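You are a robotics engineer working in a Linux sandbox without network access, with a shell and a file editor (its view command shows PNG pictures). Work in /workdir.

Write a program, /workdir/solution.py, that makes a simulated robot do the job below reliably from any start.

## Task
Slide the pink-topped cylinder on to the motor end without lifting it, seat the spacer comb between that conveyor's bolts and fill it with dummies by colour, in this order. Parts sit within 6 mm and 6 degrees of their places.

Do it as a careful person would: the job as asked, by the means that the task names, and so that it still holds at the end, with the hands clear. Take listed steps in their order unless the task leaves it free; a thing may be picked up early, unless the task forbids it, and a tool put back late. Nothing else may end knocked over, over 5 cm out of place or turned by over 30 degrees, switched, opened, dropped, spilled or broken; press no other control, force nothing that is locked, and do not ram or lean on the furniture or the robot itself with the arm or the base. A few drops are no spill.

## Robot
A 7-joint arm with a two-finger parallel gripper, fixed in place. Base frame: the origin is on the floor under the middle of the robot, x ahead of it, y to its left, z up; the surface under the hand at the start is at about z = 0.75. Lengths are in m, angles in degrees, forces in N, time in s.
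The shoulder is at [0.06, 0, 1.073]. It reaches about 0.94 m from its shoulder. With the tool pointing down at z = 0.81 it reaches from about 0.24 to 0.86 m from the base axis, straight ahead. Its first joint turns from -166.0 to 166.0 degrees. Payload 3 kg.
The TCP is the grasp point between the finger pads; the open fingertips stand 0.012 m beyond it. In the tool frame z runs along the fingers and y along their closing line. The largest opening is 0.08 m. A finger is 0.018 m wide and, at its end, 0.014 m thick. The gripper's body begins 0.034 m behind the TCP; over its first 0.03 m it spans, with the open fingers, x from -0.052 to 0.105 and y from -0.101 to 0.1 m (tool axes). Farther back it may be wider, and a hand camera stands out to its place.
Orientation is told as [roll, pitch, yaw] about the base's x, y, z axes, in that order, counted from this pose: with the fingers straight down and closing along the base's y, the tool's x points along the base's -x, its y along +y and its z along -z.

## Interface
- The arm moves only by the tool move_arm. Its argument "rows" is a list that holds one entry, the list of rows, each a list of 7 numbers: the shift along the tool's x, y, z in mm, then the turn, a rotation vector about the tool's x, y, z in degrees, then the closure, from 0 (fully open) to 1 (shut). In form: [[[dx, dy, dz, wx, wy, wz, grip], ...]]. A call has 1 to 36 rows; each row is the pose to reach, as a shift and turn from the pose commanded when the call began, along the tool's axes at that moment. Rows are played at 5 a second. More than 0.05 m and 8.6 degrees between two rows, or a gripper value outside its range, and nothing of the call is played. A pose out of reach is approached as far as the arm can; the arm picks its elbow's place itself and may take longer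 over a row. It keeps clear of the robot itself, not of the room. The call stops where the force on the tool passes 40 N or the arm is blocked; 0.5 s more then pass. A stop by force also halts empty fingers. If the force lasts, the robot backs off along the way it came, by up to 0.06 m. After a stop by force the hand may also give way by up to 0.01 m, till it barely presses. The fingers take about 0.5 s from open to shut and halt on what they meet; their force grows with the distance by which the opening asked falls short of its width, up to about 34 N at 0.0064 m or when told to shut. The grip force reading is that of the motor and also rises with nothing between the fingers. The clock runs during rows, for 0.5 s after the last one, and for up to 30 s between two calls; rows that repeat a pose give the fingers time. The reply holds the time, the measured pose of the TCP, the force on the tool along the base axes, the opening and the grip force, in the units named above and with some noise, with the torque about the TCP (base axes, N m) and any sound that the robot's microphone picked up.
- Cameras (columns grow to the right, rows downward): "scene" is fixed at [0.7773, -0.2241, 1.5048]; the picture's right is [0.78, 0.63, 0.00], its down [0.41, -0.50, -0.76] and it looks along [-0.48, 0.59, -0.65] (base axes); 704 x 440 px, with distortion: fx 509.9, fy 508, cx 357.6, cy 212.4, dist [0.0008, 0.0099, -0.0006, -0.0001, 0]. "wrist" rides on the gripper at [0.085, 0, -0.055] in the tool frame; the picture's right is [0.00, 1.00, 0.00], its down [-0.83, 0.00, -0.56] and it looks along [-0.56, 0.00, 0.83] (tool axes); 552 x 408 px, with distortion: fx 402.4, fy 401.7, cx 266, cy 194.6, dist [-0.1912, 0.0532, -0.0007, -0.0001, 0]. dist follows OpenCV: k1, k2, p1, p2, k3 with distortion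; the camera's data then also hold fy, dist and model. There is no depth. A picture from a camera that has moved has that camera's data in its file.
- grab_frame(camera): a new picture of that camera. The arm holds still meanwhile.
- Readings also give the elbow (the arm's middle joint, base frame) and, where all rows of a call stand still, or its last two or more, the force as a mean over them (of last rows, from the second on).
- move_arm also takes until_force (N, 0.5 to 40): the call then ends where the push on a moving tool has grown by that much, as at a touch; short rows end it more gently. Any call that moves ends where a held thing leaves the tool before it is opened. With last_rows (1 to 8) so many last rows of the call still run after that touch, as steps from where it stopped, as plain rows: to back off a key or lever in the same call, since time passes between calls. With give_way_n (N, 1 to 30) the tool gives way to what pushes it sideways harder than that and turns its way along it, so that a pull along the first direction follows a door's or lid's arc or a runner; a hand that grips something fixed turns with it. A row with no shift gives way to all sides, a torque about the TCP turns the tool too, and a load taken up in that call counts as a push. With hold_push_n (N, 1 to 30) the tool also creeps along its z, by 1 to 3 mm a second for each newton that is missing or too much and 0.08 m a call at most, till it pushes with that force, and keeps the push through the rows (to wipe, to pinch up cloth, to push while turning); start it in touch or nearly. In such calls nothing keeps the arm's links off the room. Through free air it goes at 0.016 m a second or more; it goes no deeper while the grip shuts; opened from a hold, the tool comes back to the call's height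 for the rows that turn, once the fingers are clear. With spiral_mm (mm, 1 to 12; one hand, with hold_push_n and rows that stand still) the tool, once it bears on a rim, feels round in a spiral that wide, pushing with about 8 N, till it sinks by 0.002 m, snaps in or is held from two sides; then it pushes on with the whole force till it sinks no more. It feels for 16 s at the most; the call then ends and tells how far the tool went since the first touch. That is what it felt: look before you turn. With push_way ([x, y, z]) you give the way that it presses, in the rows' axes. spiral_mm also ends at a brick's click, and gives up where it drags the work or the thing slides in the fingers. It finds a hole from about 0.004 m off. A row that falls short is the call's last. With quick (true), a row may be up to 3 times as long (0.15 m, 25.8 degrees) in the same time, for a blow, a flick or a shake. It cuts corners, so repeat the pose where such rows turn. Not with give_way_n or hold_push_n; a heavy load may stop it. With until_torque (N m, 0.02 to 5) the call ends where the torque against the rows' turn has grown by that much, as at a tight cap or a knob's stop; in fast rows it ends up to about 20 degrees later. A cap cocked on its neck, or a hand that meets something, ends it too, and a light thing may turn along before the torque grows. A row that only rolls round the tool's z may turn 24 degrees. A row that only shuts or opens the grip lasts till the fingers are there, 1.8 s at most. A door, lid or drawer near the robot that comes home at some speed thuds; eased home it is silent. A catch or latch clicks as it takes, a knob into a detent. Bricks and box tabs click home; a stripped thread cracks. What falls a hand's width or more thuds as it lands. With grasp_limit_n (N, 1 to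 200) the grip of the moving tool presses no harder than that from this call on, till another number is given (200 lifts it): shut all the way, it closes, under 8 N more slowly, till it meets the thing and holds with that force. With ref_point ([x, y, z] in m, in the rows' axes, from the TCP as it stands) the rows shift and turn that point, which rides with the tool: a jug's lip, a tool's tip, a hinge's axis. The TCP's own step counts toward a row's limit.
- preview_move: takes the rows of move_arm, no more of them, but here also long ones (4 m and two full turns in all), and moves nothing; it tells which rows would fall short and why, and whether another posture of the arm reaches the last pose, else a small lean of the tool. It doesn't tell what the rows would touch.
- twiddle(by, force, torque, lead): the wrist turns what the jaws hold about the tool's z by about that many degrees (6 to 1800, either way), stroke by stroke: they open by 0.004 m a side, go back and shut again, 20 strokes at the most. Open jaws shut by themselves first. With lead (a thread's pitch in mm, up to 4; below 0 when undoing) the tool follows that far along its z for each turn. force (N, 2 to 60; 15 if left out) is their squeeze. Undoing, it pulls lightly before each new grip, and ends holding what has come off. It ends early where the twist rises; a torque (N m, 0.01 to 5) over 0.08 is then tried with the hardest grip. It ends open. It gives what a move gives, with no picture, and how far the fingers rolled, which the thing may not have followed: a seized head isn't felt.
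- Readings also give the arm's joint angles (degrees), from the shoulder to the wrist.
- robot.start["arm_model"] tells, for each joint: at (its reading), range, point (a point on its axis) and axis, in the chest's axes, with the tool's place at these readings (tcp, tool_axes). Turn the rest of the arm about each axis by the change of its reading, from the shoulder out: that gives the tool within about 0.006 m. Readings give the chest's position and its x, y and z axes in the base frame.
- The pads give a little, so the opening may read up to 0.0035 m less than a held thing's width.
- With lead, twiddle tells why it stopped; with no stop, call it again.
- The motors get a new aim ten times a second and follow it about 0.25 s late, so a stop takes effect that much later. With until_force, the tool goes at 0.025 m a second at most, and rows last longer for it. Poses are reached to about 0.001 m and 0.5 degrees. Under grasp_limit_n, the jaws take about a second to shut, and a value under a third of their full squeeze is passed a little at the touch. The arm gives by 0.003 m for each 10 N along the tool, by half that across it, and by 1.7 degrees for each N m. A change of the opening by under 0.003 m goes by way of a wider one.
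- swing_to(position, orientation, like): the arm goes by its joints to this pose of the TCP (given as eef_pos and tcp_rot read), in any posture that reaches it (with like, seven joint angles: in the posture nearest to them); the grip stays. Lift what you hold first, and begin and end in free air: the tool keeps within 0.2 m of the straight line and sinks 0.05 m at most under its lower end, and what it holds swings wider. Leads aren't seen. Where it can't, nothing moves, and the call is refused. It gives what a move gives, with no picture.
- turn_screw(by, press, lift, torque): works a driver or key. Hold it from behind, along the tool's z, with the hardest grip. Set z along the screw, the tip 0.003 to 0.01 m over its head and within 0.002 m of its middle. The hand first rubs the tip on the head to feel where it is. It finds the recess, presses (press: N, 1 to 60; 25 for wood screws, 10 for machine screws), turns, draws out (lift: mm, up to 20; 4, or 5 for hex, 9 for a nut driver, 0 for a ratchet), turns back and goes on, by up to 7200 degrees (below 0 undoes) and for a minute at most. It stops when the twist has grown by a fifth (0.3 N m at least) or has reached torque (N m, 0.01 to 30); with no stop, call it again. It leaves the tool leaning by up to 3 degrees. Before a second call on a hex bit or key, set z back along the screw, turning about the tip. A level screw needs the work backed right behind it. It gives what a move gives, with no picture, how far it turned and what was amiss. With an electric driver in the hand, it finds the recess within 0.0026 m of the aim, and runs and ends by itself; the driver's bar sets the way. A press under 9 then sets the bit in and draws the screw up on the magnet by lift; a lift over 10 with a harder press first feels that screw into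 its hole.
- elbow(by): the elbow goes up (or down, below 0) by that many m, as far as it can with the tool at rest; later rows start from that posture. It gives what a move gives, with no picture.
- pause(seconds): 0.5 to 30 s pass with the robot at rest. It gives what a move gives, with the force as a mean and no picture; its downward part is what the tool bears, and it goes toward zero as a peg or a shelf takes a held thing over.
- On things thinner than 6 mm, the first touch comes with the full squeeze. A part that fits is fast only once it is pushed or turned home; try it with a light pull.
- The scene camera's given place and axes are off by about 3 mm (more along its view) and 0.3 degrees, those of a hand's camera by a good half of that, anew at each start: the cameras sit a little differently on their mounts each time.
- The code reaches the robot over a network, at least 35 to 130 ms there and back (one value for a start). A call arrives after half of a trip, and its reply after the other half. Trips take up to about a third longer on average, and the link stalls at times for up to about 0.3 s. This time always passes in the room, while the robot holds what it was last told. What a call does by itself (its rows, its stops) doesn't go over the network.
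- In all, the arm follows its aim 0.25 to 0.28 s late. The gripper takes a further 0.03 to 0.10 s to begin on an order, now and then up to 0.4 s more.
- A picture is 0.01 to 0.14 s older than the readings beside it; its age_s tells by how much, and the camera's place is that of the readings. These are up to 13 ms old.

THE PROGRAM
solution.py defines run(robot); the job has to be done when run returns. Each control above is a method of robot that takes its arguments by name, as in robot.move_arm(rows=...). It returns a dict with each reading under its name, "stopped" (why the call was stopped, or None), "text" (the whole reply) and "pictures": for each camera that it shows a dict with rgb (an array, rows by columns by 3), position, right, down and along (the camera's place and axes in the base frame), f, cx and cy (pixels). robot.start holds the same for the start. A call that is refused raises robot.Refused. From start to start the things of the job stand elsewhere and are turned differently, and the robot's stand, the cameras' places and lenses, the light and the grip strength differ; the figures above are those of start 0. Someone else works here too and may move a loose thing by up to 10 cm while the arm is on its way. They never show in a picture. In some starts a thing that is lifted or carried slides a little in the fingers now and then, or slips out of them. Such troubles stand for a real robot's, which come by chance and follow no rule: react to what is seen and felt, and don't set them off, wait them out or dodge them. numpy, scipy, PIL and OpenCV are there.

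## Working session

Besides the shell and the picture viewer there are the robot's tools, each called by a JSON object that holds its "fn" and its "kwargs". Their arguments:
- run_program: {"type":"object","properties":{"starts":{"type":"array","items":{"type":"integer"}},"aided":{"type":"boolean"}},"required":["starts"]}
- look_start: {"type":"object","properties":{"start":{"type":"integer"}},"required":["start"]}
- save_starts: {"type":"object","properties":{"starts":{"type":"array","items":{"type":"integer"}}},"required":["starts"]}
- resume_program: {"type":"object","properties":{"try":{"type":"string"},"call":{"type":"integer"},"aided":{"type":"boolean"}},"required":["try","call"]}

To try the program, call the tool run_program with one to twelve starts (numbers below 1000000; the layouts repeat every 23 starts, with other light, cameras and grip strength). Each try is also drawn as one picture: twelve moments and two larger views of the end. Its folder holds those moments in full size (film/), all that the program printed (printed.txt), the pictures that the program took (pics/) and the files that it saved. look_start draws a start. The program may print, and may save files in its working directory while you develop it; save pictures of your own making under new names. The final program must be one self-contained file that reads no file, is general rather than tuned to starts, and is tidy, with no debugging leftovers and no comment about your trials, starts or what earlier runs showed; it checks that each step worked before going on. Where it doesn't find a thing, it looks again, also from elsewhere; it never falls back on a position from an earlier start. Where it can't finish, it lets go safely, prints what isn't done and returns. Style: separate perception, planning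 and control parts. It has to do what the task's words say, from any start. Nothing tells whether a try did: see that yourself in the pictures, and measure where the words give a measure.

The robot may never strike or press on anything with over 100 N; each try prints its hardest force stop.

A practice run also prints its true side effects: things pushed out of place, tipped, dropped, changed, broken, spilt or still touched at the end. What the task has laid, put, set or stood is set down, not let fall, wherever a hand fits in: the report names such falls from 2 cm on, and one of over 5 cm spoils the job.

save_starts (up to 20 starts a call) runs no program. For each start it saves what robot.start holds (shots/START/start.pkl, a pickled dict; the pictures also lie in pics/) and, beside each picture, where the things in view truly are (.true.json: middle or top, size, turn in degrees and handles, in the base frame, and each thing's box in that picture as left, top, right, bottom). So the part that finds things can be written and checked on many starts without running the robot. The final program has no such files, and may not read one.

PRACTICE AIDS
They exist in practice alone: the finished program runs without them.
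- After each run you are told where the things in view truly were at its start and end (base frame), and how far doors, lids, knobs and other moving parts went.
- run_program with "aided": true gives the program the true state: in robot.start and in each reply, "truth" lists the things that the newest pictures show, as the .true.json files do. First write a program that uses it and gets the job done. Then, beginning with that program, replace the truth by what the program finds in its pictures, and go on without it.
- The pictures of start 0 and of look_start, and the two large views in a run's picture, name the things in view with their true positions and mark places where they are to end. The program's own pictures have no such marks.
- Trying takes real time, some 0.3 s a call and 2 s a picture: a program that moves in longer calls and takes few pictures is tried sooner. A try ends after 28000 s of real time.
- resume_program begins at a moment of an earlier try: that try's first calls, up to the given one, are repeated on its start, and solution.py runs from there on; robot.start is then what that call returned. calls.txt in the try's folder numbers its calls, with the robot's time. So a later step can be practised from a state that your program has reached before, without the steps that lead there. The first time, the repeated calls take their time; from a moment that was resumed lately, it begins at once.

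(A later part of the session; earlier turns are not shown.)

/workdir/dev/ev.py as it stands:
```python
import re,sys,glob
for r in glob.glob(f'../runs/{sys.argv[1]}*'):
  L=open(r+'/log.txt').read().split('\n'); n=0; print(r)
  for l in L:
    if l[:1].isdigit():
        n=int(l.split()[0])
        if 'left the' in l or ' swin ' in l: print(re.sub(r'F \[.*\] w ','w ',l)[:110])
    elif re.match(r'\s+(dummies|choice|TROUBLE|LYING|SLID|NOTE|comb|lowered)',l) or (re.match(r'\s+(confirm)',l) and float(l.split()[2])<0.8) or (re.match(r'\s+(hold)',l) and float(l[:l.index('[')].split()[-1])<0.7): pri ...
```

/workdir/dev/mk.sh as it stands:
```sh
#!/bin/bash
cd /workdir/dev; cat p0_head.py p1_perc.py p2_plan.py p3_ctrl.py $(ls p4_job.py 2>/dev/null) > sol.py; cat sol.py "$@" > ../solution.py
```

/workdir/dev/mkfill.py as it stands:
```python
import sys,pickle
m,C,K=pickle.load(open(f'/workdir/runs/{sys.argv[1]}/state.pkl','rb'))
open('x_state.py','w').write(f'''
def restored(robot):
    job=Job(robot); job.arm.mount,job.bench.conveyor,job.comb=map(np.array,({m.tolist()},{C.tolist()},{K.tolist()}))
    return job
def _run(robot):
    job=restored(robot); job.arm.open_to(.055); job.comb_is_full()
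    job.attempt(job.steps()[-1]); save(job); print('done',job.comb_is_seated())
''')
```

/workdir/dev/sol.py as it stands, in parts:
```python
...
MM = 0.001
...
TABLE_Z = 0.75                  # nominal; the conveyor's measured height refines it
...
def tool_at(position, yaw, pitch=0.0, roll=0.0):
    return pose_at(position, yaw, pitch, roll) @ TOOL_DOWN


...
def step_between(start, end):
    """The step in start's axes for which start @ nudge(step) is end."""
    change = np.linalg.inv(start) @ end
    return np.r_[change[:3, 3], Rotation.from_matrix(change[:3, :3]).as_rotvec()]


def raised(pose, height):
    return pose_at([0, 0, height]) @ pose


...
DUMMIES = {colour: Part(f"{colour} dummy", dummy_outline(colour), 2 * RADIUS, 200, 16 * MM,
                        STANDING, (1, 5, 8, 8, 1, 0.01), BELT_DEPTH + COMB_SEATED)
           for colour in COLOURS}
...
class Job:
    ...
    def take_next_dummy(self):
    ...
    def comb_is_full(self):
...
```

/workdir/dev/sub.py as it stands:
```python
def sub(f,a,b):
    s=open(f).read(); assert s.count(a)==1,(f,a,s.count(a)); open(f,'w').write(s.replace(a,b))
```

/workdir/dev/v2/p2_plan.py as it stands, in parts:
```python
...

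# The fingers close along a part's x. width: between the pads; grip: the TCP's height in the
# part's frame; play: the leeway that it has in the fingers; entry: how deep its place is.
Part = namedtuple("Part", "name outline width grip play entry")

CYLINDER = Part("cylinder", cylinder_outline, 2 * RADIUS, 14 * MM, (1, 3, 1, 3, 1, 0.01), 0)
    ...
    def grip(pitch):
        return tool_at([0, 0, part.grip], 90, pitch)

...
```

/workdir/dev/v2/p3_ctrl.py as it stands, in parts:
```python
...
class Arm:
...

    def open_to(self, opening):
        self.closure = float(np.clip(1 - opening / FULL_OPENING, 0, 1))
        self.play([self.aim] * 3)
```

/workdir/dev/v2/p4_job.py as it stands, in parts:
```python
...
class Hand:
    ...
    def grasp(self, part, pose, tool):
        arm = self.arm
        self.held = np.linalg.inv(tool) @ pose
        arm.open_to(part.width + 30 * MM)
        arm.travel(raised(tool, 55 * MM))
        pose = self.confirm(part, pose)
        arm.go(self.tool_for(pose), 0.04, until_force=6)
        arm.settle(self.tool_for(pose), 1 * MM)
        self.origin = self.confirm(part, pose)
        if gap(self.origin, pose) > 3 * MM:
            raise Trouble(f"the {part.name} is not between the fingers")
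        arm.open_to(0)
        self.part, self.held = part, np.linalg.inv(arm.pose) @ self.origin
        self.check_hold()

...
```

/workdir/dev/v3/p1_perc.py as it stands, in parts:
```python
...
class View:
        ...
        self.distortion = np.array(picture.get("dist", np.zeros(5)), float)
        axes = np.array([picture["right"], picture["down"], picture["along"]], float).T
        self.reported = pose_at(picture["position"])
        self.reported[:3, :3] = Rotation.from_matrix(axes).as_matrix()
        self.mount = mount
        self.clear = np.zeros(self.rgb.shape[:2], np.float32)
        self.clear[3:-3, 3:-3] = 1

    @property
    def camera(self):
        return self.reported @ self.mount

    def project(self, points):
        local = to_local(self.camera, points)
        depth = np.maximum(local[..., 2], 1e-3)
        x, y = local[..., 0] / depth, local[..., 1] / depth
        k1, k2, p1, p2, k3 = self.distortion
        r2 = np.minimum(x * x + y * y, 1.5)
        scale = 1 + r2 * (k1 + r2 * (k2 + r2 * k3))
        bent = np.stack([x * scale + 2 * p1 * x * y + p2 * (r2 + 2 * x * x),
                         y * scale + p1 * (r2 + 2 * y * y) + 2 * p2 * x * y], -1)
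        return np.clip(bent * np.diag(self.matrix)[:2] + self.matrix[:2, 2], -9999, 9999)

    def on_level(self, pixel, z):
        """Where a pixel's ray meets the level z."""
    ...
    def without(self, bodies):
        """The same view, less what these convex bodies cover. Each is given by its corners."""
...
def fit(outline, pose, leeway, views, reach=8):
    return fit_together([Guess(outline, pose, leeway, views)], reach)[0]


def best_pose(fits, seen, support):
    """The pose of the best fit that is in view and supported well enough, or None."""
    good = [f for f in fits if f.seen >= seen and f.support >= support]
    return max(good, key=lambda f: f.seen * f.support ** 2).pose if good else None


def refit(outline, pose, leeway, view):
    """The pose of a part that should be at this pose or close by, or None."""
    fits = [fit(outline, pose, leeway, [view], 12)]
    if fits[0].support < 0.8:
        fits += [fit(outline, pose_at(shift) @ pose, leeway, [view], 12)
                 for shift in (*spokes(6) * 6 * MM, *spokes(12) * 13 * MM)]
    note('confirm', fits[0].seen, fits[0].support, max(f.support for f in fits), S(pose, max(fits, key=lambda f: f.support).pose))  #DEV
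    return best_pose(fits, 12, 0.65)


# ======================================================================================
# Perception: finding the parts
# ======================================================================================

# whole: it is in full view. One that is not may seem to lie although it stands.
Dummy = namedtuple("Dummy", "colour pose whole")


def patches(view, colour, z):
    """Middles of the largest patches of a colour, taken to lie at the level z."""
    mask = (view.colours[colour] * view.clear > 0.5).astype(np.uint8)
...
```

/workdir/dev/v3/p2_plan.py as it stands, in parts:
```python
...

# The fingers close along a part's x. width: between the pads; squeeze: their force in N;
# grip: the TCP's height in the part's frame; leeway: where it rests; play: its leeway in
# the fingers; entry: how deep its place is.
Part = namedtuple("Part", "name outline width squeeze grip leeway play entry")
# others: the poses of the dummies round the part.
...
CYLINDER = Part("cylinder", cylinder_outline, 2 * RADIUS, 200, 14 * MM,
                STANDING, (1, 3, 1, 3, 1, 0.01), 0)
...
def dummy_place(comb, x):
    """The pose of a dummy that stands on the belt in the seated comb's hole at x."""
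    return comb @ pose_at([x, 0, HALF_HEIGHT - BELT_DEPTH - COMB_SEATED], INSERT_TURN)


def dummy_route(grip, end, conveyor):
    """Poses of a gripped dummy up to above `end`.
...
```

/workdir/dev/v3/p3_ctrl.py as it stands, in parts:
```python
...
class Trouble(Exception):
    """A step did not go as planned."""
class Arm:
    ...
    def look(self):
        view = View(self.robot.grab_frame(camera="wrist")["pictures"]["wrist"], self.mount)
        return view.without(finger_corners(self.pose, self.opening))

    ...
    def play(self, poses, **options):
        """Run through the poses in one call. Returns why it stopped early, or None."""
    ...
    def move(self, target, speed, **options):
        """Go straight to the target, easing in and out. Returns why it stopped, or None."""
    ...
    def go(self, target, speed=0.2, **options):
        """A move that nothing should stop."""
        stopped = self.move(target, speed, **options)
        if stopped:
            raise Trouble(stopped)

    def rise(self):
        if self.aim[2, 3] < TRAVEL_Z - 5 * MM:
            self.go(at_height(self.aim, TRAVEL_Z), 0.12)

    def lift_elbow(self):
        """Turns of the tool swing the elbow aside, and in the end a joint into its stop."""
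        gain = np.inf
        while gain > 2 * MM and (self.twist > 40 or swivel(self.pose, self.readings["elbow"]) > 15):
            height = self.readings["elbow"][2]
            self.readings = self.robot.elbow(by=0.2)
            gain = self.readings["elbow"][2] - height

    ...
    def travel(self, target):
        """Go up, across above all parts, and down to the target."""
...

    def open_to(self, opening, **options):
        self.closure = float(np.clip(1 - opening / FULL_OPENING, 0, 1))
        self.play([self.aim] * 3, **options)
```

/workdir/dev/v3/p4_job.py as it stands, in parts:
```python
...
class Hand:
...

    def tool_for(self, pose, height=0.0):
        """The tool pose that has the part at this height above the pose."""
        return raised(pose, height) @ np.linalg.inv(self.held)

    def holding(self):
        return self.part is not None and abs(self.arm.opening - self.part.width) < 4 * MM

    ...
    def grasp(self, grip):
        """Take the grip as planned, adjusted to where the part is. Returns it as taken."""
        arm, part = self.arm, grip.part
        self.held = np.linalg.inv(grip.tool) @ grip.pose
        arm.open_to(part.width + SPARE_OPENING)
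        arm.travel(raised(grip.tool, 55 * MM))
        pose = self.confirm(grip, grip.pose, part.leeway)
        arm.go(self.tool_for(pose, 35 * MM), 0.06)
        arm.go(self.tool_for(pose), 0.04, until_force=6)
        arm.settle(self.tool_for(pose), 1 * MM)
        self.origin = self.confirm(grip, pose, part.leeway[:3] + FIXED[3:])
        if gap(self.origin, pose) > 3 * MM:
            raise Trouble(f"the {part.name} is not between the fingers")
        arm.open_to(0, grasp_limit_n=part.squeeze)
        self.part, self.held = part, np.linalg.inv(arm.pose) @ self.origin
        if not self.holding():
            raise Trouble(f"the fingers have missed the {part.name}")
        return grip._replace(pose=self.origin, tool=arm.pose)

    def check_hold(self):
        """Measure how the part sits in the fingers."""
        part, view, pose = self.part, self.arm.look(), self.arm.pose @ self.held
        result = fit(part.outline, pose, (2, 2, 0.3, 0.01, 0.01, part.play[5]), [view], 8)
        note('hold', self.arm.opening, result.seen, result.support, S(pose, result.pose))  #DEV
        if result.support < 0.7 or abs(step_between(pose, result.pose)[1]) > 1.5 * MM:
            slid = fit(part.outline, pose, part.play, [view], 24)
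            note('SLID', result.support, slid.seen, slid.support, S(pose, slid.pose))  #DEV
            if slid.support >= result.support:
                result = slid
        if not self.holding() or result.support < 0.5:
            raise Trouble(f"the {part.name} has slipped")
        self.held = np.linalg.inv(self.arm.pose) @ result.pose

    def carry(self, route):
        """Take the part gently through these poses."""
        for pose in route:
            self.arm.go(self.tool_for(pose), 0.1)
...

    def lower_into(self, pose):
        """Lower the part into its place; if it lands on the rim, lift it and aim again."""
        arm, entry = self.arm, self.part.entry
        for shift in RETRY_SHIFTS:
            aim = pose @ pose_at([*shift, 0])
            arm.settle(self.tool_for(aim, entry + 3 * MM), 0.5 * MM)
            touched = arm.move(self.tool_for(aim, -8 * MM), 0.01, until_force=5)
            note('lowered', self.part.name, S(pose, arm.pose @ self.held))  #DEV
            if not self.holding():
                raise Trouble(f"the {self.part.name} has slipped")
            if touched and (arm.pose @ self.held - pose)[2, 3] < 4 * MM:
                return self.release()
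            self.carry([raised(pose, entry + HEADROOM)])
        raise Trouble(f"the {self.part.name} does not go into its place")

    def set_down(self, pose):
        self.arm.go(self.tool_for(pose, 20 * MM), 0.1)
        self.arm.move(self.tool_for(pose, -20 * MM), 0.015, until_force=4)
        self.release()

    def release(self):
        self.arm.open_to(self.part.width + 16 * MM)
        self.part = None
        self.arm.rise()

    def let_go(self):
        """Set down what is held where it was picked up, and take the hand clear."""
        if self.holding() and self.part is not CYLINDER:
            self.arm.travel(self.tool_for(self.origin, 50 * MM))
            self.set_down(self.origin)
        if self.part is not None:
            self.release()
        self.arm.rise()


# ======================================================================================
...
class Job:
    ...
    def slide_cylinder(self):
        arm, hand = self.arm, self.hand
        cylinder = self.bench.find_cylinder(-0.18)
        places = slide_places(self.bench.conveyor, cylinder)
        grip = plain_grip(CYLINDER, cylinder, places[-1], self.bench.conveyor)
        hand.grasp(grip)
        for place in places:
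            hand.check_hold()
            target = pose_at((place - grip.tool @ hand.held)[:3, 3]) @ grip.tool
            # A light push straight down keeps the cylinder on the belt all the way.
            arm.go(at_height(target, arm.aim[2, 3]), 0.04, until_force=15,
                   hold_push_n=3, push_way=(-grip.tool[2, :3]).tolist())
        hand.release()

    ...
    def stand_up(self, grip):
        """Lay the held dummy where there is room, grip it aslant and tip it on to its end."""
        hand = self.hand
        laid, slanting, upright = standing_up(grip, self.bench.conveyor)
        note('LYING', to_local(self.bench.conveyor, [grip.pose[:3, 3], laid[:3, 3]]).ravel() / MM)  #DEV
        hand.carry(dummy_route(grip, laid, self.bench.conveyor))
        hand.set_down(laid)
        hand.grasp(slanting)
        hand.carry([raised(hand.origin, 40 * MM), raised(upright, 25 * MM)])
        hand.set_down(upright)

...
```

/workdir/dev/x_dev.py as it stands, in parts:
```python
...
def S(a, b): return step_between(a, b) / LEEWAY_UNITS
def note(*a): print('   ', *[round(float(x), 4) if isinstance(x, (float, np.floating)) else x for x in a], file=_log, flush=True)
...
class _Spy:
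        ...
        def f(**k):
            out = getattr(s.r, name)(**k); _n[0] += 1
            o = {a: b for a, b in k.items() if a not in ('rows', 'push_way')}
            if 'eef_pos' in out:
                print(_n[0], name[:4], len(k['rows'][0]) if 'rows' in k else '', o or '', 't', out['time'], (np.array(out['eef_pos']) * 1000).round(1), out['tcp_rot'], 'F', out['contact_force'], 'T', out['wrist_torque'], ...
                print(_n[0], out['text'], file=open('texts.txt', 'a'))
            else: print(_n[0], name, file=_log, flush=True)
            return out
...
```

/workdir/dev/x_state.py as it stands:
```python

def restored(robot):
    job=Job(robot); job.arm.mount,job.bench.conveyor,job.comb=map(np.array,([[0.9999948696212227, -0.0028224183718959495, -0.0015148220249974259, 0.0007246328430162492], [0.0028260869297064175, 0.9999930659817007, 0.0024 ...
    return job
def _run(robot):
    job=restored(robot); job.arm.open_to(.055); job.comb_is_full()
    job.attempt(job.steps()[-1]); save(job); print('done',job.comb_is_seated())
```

View /tmp/a.png

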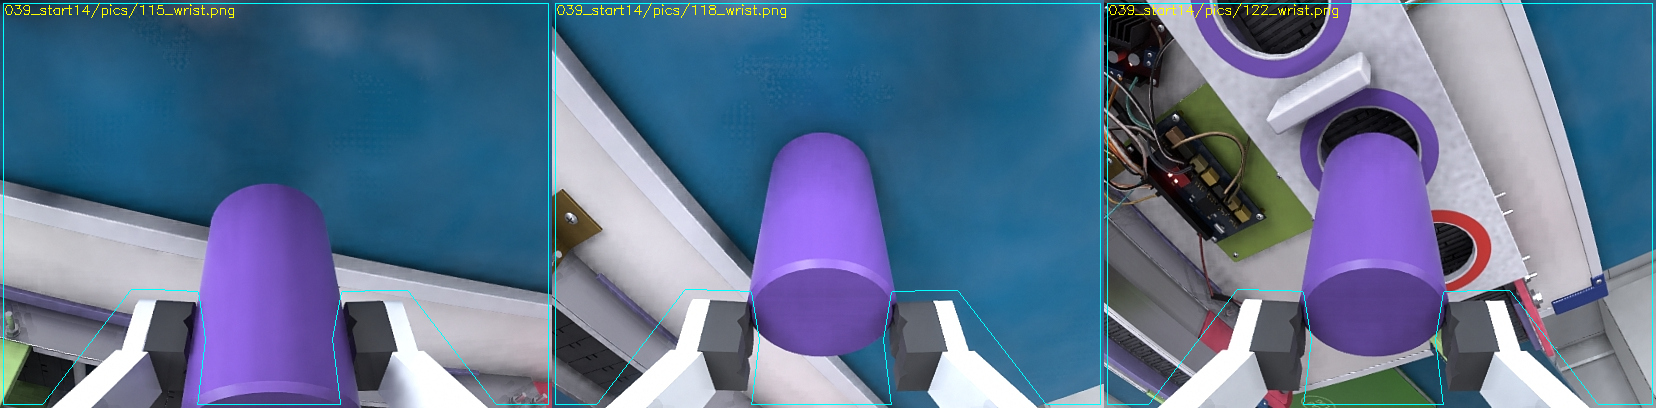

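```bash
cd /workdir/dev && python - <<'E'
from sub import sub
sub('p4_job.py','''    def tool_for(self, pose, height=0.0):''','''    @property
    def pose(self):
        return self.arm.pose @ self.held

    @property
    def near_table(self):
        return self.pose[2, 3] < TABLE_Z + 75 * MM

    def tool_for(self, pose, height=0.0):''')
s=open('p4_job.py').read()
a=s.index('    def check_hold'); b=s.index('    def lower_into')
s=s[:a]+'''    def check_hold(self):
        """Measure how the part sits in the fingers."""
        pose = fit_held(self.part.outline, self.pose, self.part.play, self.arm.look())
        if pose is None or not self.holding():
            raise Trouble(f"the {self.part.name} has slipped")
        self.held = np.linalg.inv(self.arm.pose) @ pose

    def carry(self, route):
        """Take the part gently through these poses."""
        for pose in route:
            self.arm.go(self.tool_for(pose), 0.1)
            self.arm.lift_elbow()
            self.check_hold()
            if self.near_table and (pose - self.pose)[2, 3] > 12 * MM:
                raise Trouble(f"the {self.part.name} has slid to the fingertips")

'''+s[b:]
a=s.index('    def set_down'); b=s.index('    def release')
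s=s[:a]+'''    def set_down(self, pose):
        self.arm.go(self.tool_for(pose, 20 * MM), 0.1)
        self.set_down_here()

    def set_down_here(self):
        self.arm.move(raised(self.arm.aim, -60 * MM), 0.015, until_force=4)
        self.release()

'''+s[b:]
a=s.index('    def let_go'); b=s.index('\n\n# ====',a)
s=s[:a]+'''    def let_go(self):
        """Set down what is held, close by or where it came from, and take the hand clear."""
        if self.holding() and self.part is not CYLINDER:
            if not self.near_table:
                self.arm.travel(self.tool_for(self.origin, 30 * MM))
            self.set_down_here()
        if self.part is not None:
            self.release()
        self.arm.rise()
'''+s[b:]
s=s.replace("S(pose, arm.pose @ self.held))","S(pose, self.pose))").replace("(arm.pose @ self.held - pose)[2, 3]","(self.pose - pose)[2, 3]")
open('p4_job.py','w').write(s)
sub('p4_job.py','''        arm, hand = self.arm, self.hand
        hand.carry(dummy_route(grip, dummy_place(self.comb, x), self.bench.conveyor))
        view = arm.look().without(map(dummy_corners, [arm.pose @ hand.held, *grip.others]))
''','''        hand = self.hand
        hand.carry(dummy_route(grip, dummy_place(self.comb, x), self.bench.conveyor))
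        view = self.arm.look().without(map(dummy_corners, [hand.pose, *grip.others]))
''')
sub('p1_perc.py','''    return best_pose(fits, 12, 0.65)
''','''    return best_pose(fits, 12, 0.65)


def fit_held(outline, pose, play, view):
    """The pose of a held part that may have slid down or turned in the fingers, or None."""
    fits = [fit(outline, pose, (2, 2, 0.3, 0.01, 0.01, play[5]), [view])]
    note('hold', 0, fits[0].seen, fits[0].support, S(pose, fits[0].pose))  #DEV
    if fits[0].support < 0.7 or abs(step_between(pose, fits[0].pose)[1]) > 1.5 * MM:
        fits += [fit(outline, raised(pose, -drop * MM), play, [view], 24) for drop in (0, 12, 24)]
        note('SLID', *[round(float(f.support), 2) for f in fits], S(pose, max(fits, key=lambda f: f.support).pose))  #DEV
    best = max(fits, key=lambda f: f.support)
    return best.pose if best.support >= 0.5 else None
''')
sub('p4_job.py','arm.open_to(0, grasp_limit_n=part.squeeze)','arm.open_to(0)')
sub('p3_ctrl.py','''    def open_to(self, opening, **options):''','''    def open_to(self, opening):''')
sub('p3_ctrl.py','''self.play([self.aim] * 3, **options)''','''self.play([self.aim] * 3)''')
sub('p2_plan.py','''# The fingers close along a part's x. width: between the pads; squeeze: their force in N;
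# grip: the TCP's height in the part's frame; leeway: where it rests; play: its leeway in
# the fingers; entry: how deep its place is.
Part = namedtuple("Part", "name outline width squeeze grip leeway play entry")''','''# The fingers close along a part's x. width: between the pads; grip: the TCP's height in the
# part's frame; leeway: where it rests; play: its leeway in the fingers; entry: how deep its
# place is.
Part = namedtuple("Part", "name outline width grip leeway play entry")''')
s=open('p2_plan.py').read(); assert s.count(', 200, ')==3; open('p2_plan.py','w').write(s.replace(', 200, ',', '))
E
./mk.sh x_dev.py; grep -h -A0 "hold " ../runs/039_start26/log.txt | head -5; python - <<'E'
import glob,re
# supports of the cylinder's holds and confirms
for r in sorted(glob.glob('/workdir/runs/0[23]9_*')+glob.glob('/workdir/runs/032_*')):
    L=open(r+'/log.txt').read().split('\n'); c=0; o=[]
    for l in L:
        if l.startswith('    cyl'): c+=1
        if c==1 and l.startswith('    hold'): w=l.split(); o.append(f'{w[2]}:{float(w[3]):.2f}')
    print(min(o,key=lambda s:s.split(':')[1]),end=' ')
E
```

```text
    hold 0.0391 45 1.0 [-2.25  0.03 -0.11  0.   -0.    0.  ]
--
    hold 0.0391 46 1.0 [ 0.03 -0.38 -0.16  0.   -0.   -0.  ]
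--
    hold 0.0391 45 1.0 [-0.11  0.78  0.01 -0.   -0.    0.  ]
47:0.98 42:1.00 47:0.98 47:0.98 43:1.00 47:0.98 45:1.00 43:1.00 43:1.00 43:1.00 43:1.00 46:1.00 45:1.00 44:1.00 46:1.00 43:1.00 44:1.00 47:0.98 44:1.00 41:1.00 45:1.00 44:1.00 47:0.98 45:1.00 
```

```bash
cd /workdir/dev && cp x_probe.py x_probe_drop.py; cat > x_probe.py <<'E'

def _run(robot):
    job=restored(robot); hand=job.hand; arm=job.arm; arm.closure=1.0
    hand.part=DUMMIES['purple']; hand.held=np.linalg.inv(tool_at([0,0,.016],90)); hand.origin=raised(hand.pose,-.028)
    try: hand.carry([hand.pose])
    except Trouble as t: note('TROUBLE',t); hand.let_go()
    job.take_next_dummy(); job.comb_is_full(); print(job.empty)
E
python mkfill.py 039_start14; ./mk.sh x_dev.py x_state.py x_probe.py
```

```text
(no output)
```

{"fn": "resume_program", "kwargs": {"try": "039_start14", "call": 96}}

```text
start 14: the program ran to its end; ended at 217 s after 38 calls; force stops 0; side effects: none; picture: runs/040_start14/film.png
truly, at the start (base frame, m): pink-topped cylinder middle [0.467, 0.593, 0.864], turned -45.0 degrees; spacer comb middle [0.368, 0.392, 0.771], turned -46.0 degrees; red dummy middle [0.588, 0.194, 0.785], turned -7.0 degrees; purple dummy middle [0.516, 0.214, 0.785], turned -48.0 degrees; purple dummy middle [0.552, 0.323, 0.785], turned -135.0 degrees; red dummy middle [0.738, 0.056, 0.785], turned -129.0 degrees
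truly, at the end (base frame, m): pink-topped cylinder middle [0.763, 0.294, 0.864], turned -45.0 degrees; spacer comb middle [0.617, 0.439, 0.852], turned -45.0 degrees; red dummy middle [0.588, 0.194, 0.785], turned -7.0 degrees; purple dummy middle [0.516, 0.214, 0.785], turned -48.0 degrees; purple dummy middle [0.591, 0.466, 0.864], turned -79.0 degrees; red dummy middle [0.738, 0.056, 0.785], turned -129.0 degrees; pink-spot cap middle [0.763, 0.294, 0.896], turned -45.0 degrees; front idler wheel middle [0.446, 0.601, 0.801], turned to 0.0 degrees (shut 0.0, open 360.0); control lead middle [0.86, 0.313, 0.788]; speed table note middle [0.806, 0.14, 0.751], its own corners [[0.734, 0.139, 0.75], [0.804, 0.068, 0.75], [0.879, 0.142, 0.75], [0.808, 0.213, 0.75]], 100% lying open; rear drive wheel middle [0.952, 0.452, 0.801], turned to 0.0 degrees (shut 0.0, open 360.0); rear idler wheel middle [0.618, 0.786, 0.801], turned to 0.0 degrees (shut 0.0, open 360.0)
truly, parts that move: front drive wheel turns from 0 (shut) to 360 (open) degrees: 0 at the start, 0 to 0 on the way, 0 at the end; power switch turns from -11 (shut) to 11 (open) degrees: 11 at the start, 11 to 11 on the way, 11 at the end; front belt selector turns from -45 (shut) to 45 (open) degrees: 0 at the start, 0 to 0 on the way, 0 at the end; rear belt selector turns from -45 (shut) to 45 (open) degrees: 0 at the start, 0 to 0 on the way, 0 at the end; rear drive wheel turns from 0 (shut) to 360 (open) degrees: 0 at the start, 0 to 0 on the way, 0 at the end; front idler wheel turns from 0 (shut) to 360 (open) degrees: 0 at the start, 0 to 0 on the way, 0 at the end; rear idler wheel turns from 0 (shut) to 360 (open) degrees: 0 at the start, 0 to 0 on the way, 0 at the end
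[(-0.105, 'red'), (0.037, 'purple'), (0.105, 'red')]
```

```bash
cd /workdir/dev && python ev.py 040 | sed -e 's/purple/p/g' -e 's/[()]//g'; head -9 ../runs/040_start14/log.txt | grep move | cut -c1-130
```

```text
../runs/040_start14
3 hold 0 62 0.6613 [-1.28 -4.32 -0. -0. -0. -0. ]
3 SLID 0.66 0.99 0.99 0.99 [ -1.26 -4.39 -29.88 0.08 -0. 0. ]
3 TROUBLE the p dummy has slid to the fingertips
10 dummies [red, [ 154, -194, -60.], 0, 1, p, [ 88, -231, -60.], 0, 1, p, [ -34, -154, -60.], 0, 1, red, [ 356, -186, -60.], 0, 
10 choice p 0.0391 [100. 0. 0.] 0.0174 1.3989
32 lowered p dummy [ 0.85 -0.16 0.04 -0.1 0.1 -0.11]
2 move 2  t 162.8 [483.4 358.9 829.9] [0.1, 0.0, 105.5] F [0.8, -0.5, 3.9] T [0.01, -0.05, -0.01] w 0.0379 39.7 J [ 27  25  13 126
4 move 31 {'until_force': 4} t 164.5 [482.8 358.2 829.9] [0.2, 0.0, 105.5] F [-1.2, 0.4, 1.4] T [0.0, 0.03, 0.0] w 0.0379 40.3 J [
5 move 3  t 165.9 [482.9 358.3 829.9] [0.2, 0.0, 105.5] F [-0.2, 0.9, 0.0] T [0.01, 0.0, 0.01] w 0.0548 0.0 J [ 27  25  13 126 -10
6 move 11  t 168.7 [482.5 359.  975.2] [0.2, 0.0, 105.5] F [-0.5, 0.1, 0.3] T [0.01, 0.02, -0.02] w 0.0548 0.1 J [ 24   8  17 124 
```

```bash
cd /workdir/dev && ls && wc -l p0_head.py p1_perc.py p2_plan.py p3_ctrl.py p4_job.py && grep -n '#DEV' p0_head.py p1_perc.py p2_plan.py p3_ctrl.py p4_job.py
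```

```text
005_start7_h.npy
ba.py
base.py
cal008.pkl
cam.py
ev.py
holds.py
mk.sh
mkfill.py
mont.py
p0_head.py
p1_perc.py
p2_plan.py
p3_ctrl.py
p4_job.py
rep.py
slips.py
sol.py
sub.py
summ.py
t1.py
t10.py
t11.py
t12.py
t13.py
t14.py
t15.py
t16.py
t2.py
t3.py
t4.py
t5.py
t6.py
t7.py
t8.py
t9.py
util.py
v1_015.py
v2
v3
x_dev.py
x_probe.py
x_probe_drop.py
x_state.py
x_survey.py
  177 p0_head.py
  440 p1_perc.py
  220 p2_plan.py
  111 p3_ctrl.py
  365 p4_job.py
 1313 total
p1_perc.py:297:    note('confirm', fits[0].seen, fits[0].support, max(f.support for f in fits), S(pose, max(fits, key=lambda f: f.support).pose))  #DEV
p1_perc.py:304:    note('hold', 0, fits[0].seen, fits[0].support, S(pose, fits[0].pose))  #DEV
p1_perc.py:307:        note('SLID', *[round(float(f.support), 2) for f in fits], S(pose, max(fits, key=lambda f: f.support).pose))  #DEV
p4_job.py:58:                    note('comb', S(self.conveyor, pose))  #DEV
p4_job.py:67:                note('cyl', to_local(self.conveyor, pose[:3, 3]) / MM)  #DEV
p4_job.py:82:                note('NOTE stray')  #DEV
p4_job.py:84:            note('dummies', [(k, (to_local(self.conveyor, p[:3, 3]) / MM).round(), round(tilt(p)), int(w)) for k, p, w in dummies])  #DEV
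p4_job.py:87:                note('choice', choice[0], choice[1].part.width, np.array(tool_angles(choice[1].tool)), clearance(choice[1], self.conveyor), merit(choice[1], self.conveyor))  #DEV
p4_job.py:102:        note('survey', fits[0].support, fits[1].support, S(np.eye(4), views[0].mount), fits[0].pose[:3, 3])  #DEV
p4_job.py:186:            note('lowered', self.part.name, S(pose, self.pose))  #DEV
p4_job.py:275:        note('seated', result.support, S(seat, result.pose))  #DEV
p4_job.py:298:        note('hole', result.seen, result.support, S(dummy_place(self.comb, x), dummy_place(result.pose, x)))  #DEV
p4_job.py:308:        note('LYING', to_local(self.bench.conveyor, [grip.pose[:3, 3], laid[:3, 3]]).ravel() / MM)  #DEV
p4_job.py:322:            note('filled' if result.support > 0.6 else 'empty', result.seen, result.support, S(place, result.pose))  #DEV
p4_job.py:337:                note('TROUBLE', trouble)  #DEV
p4_job.py:355:            save(job)  #DEV
```

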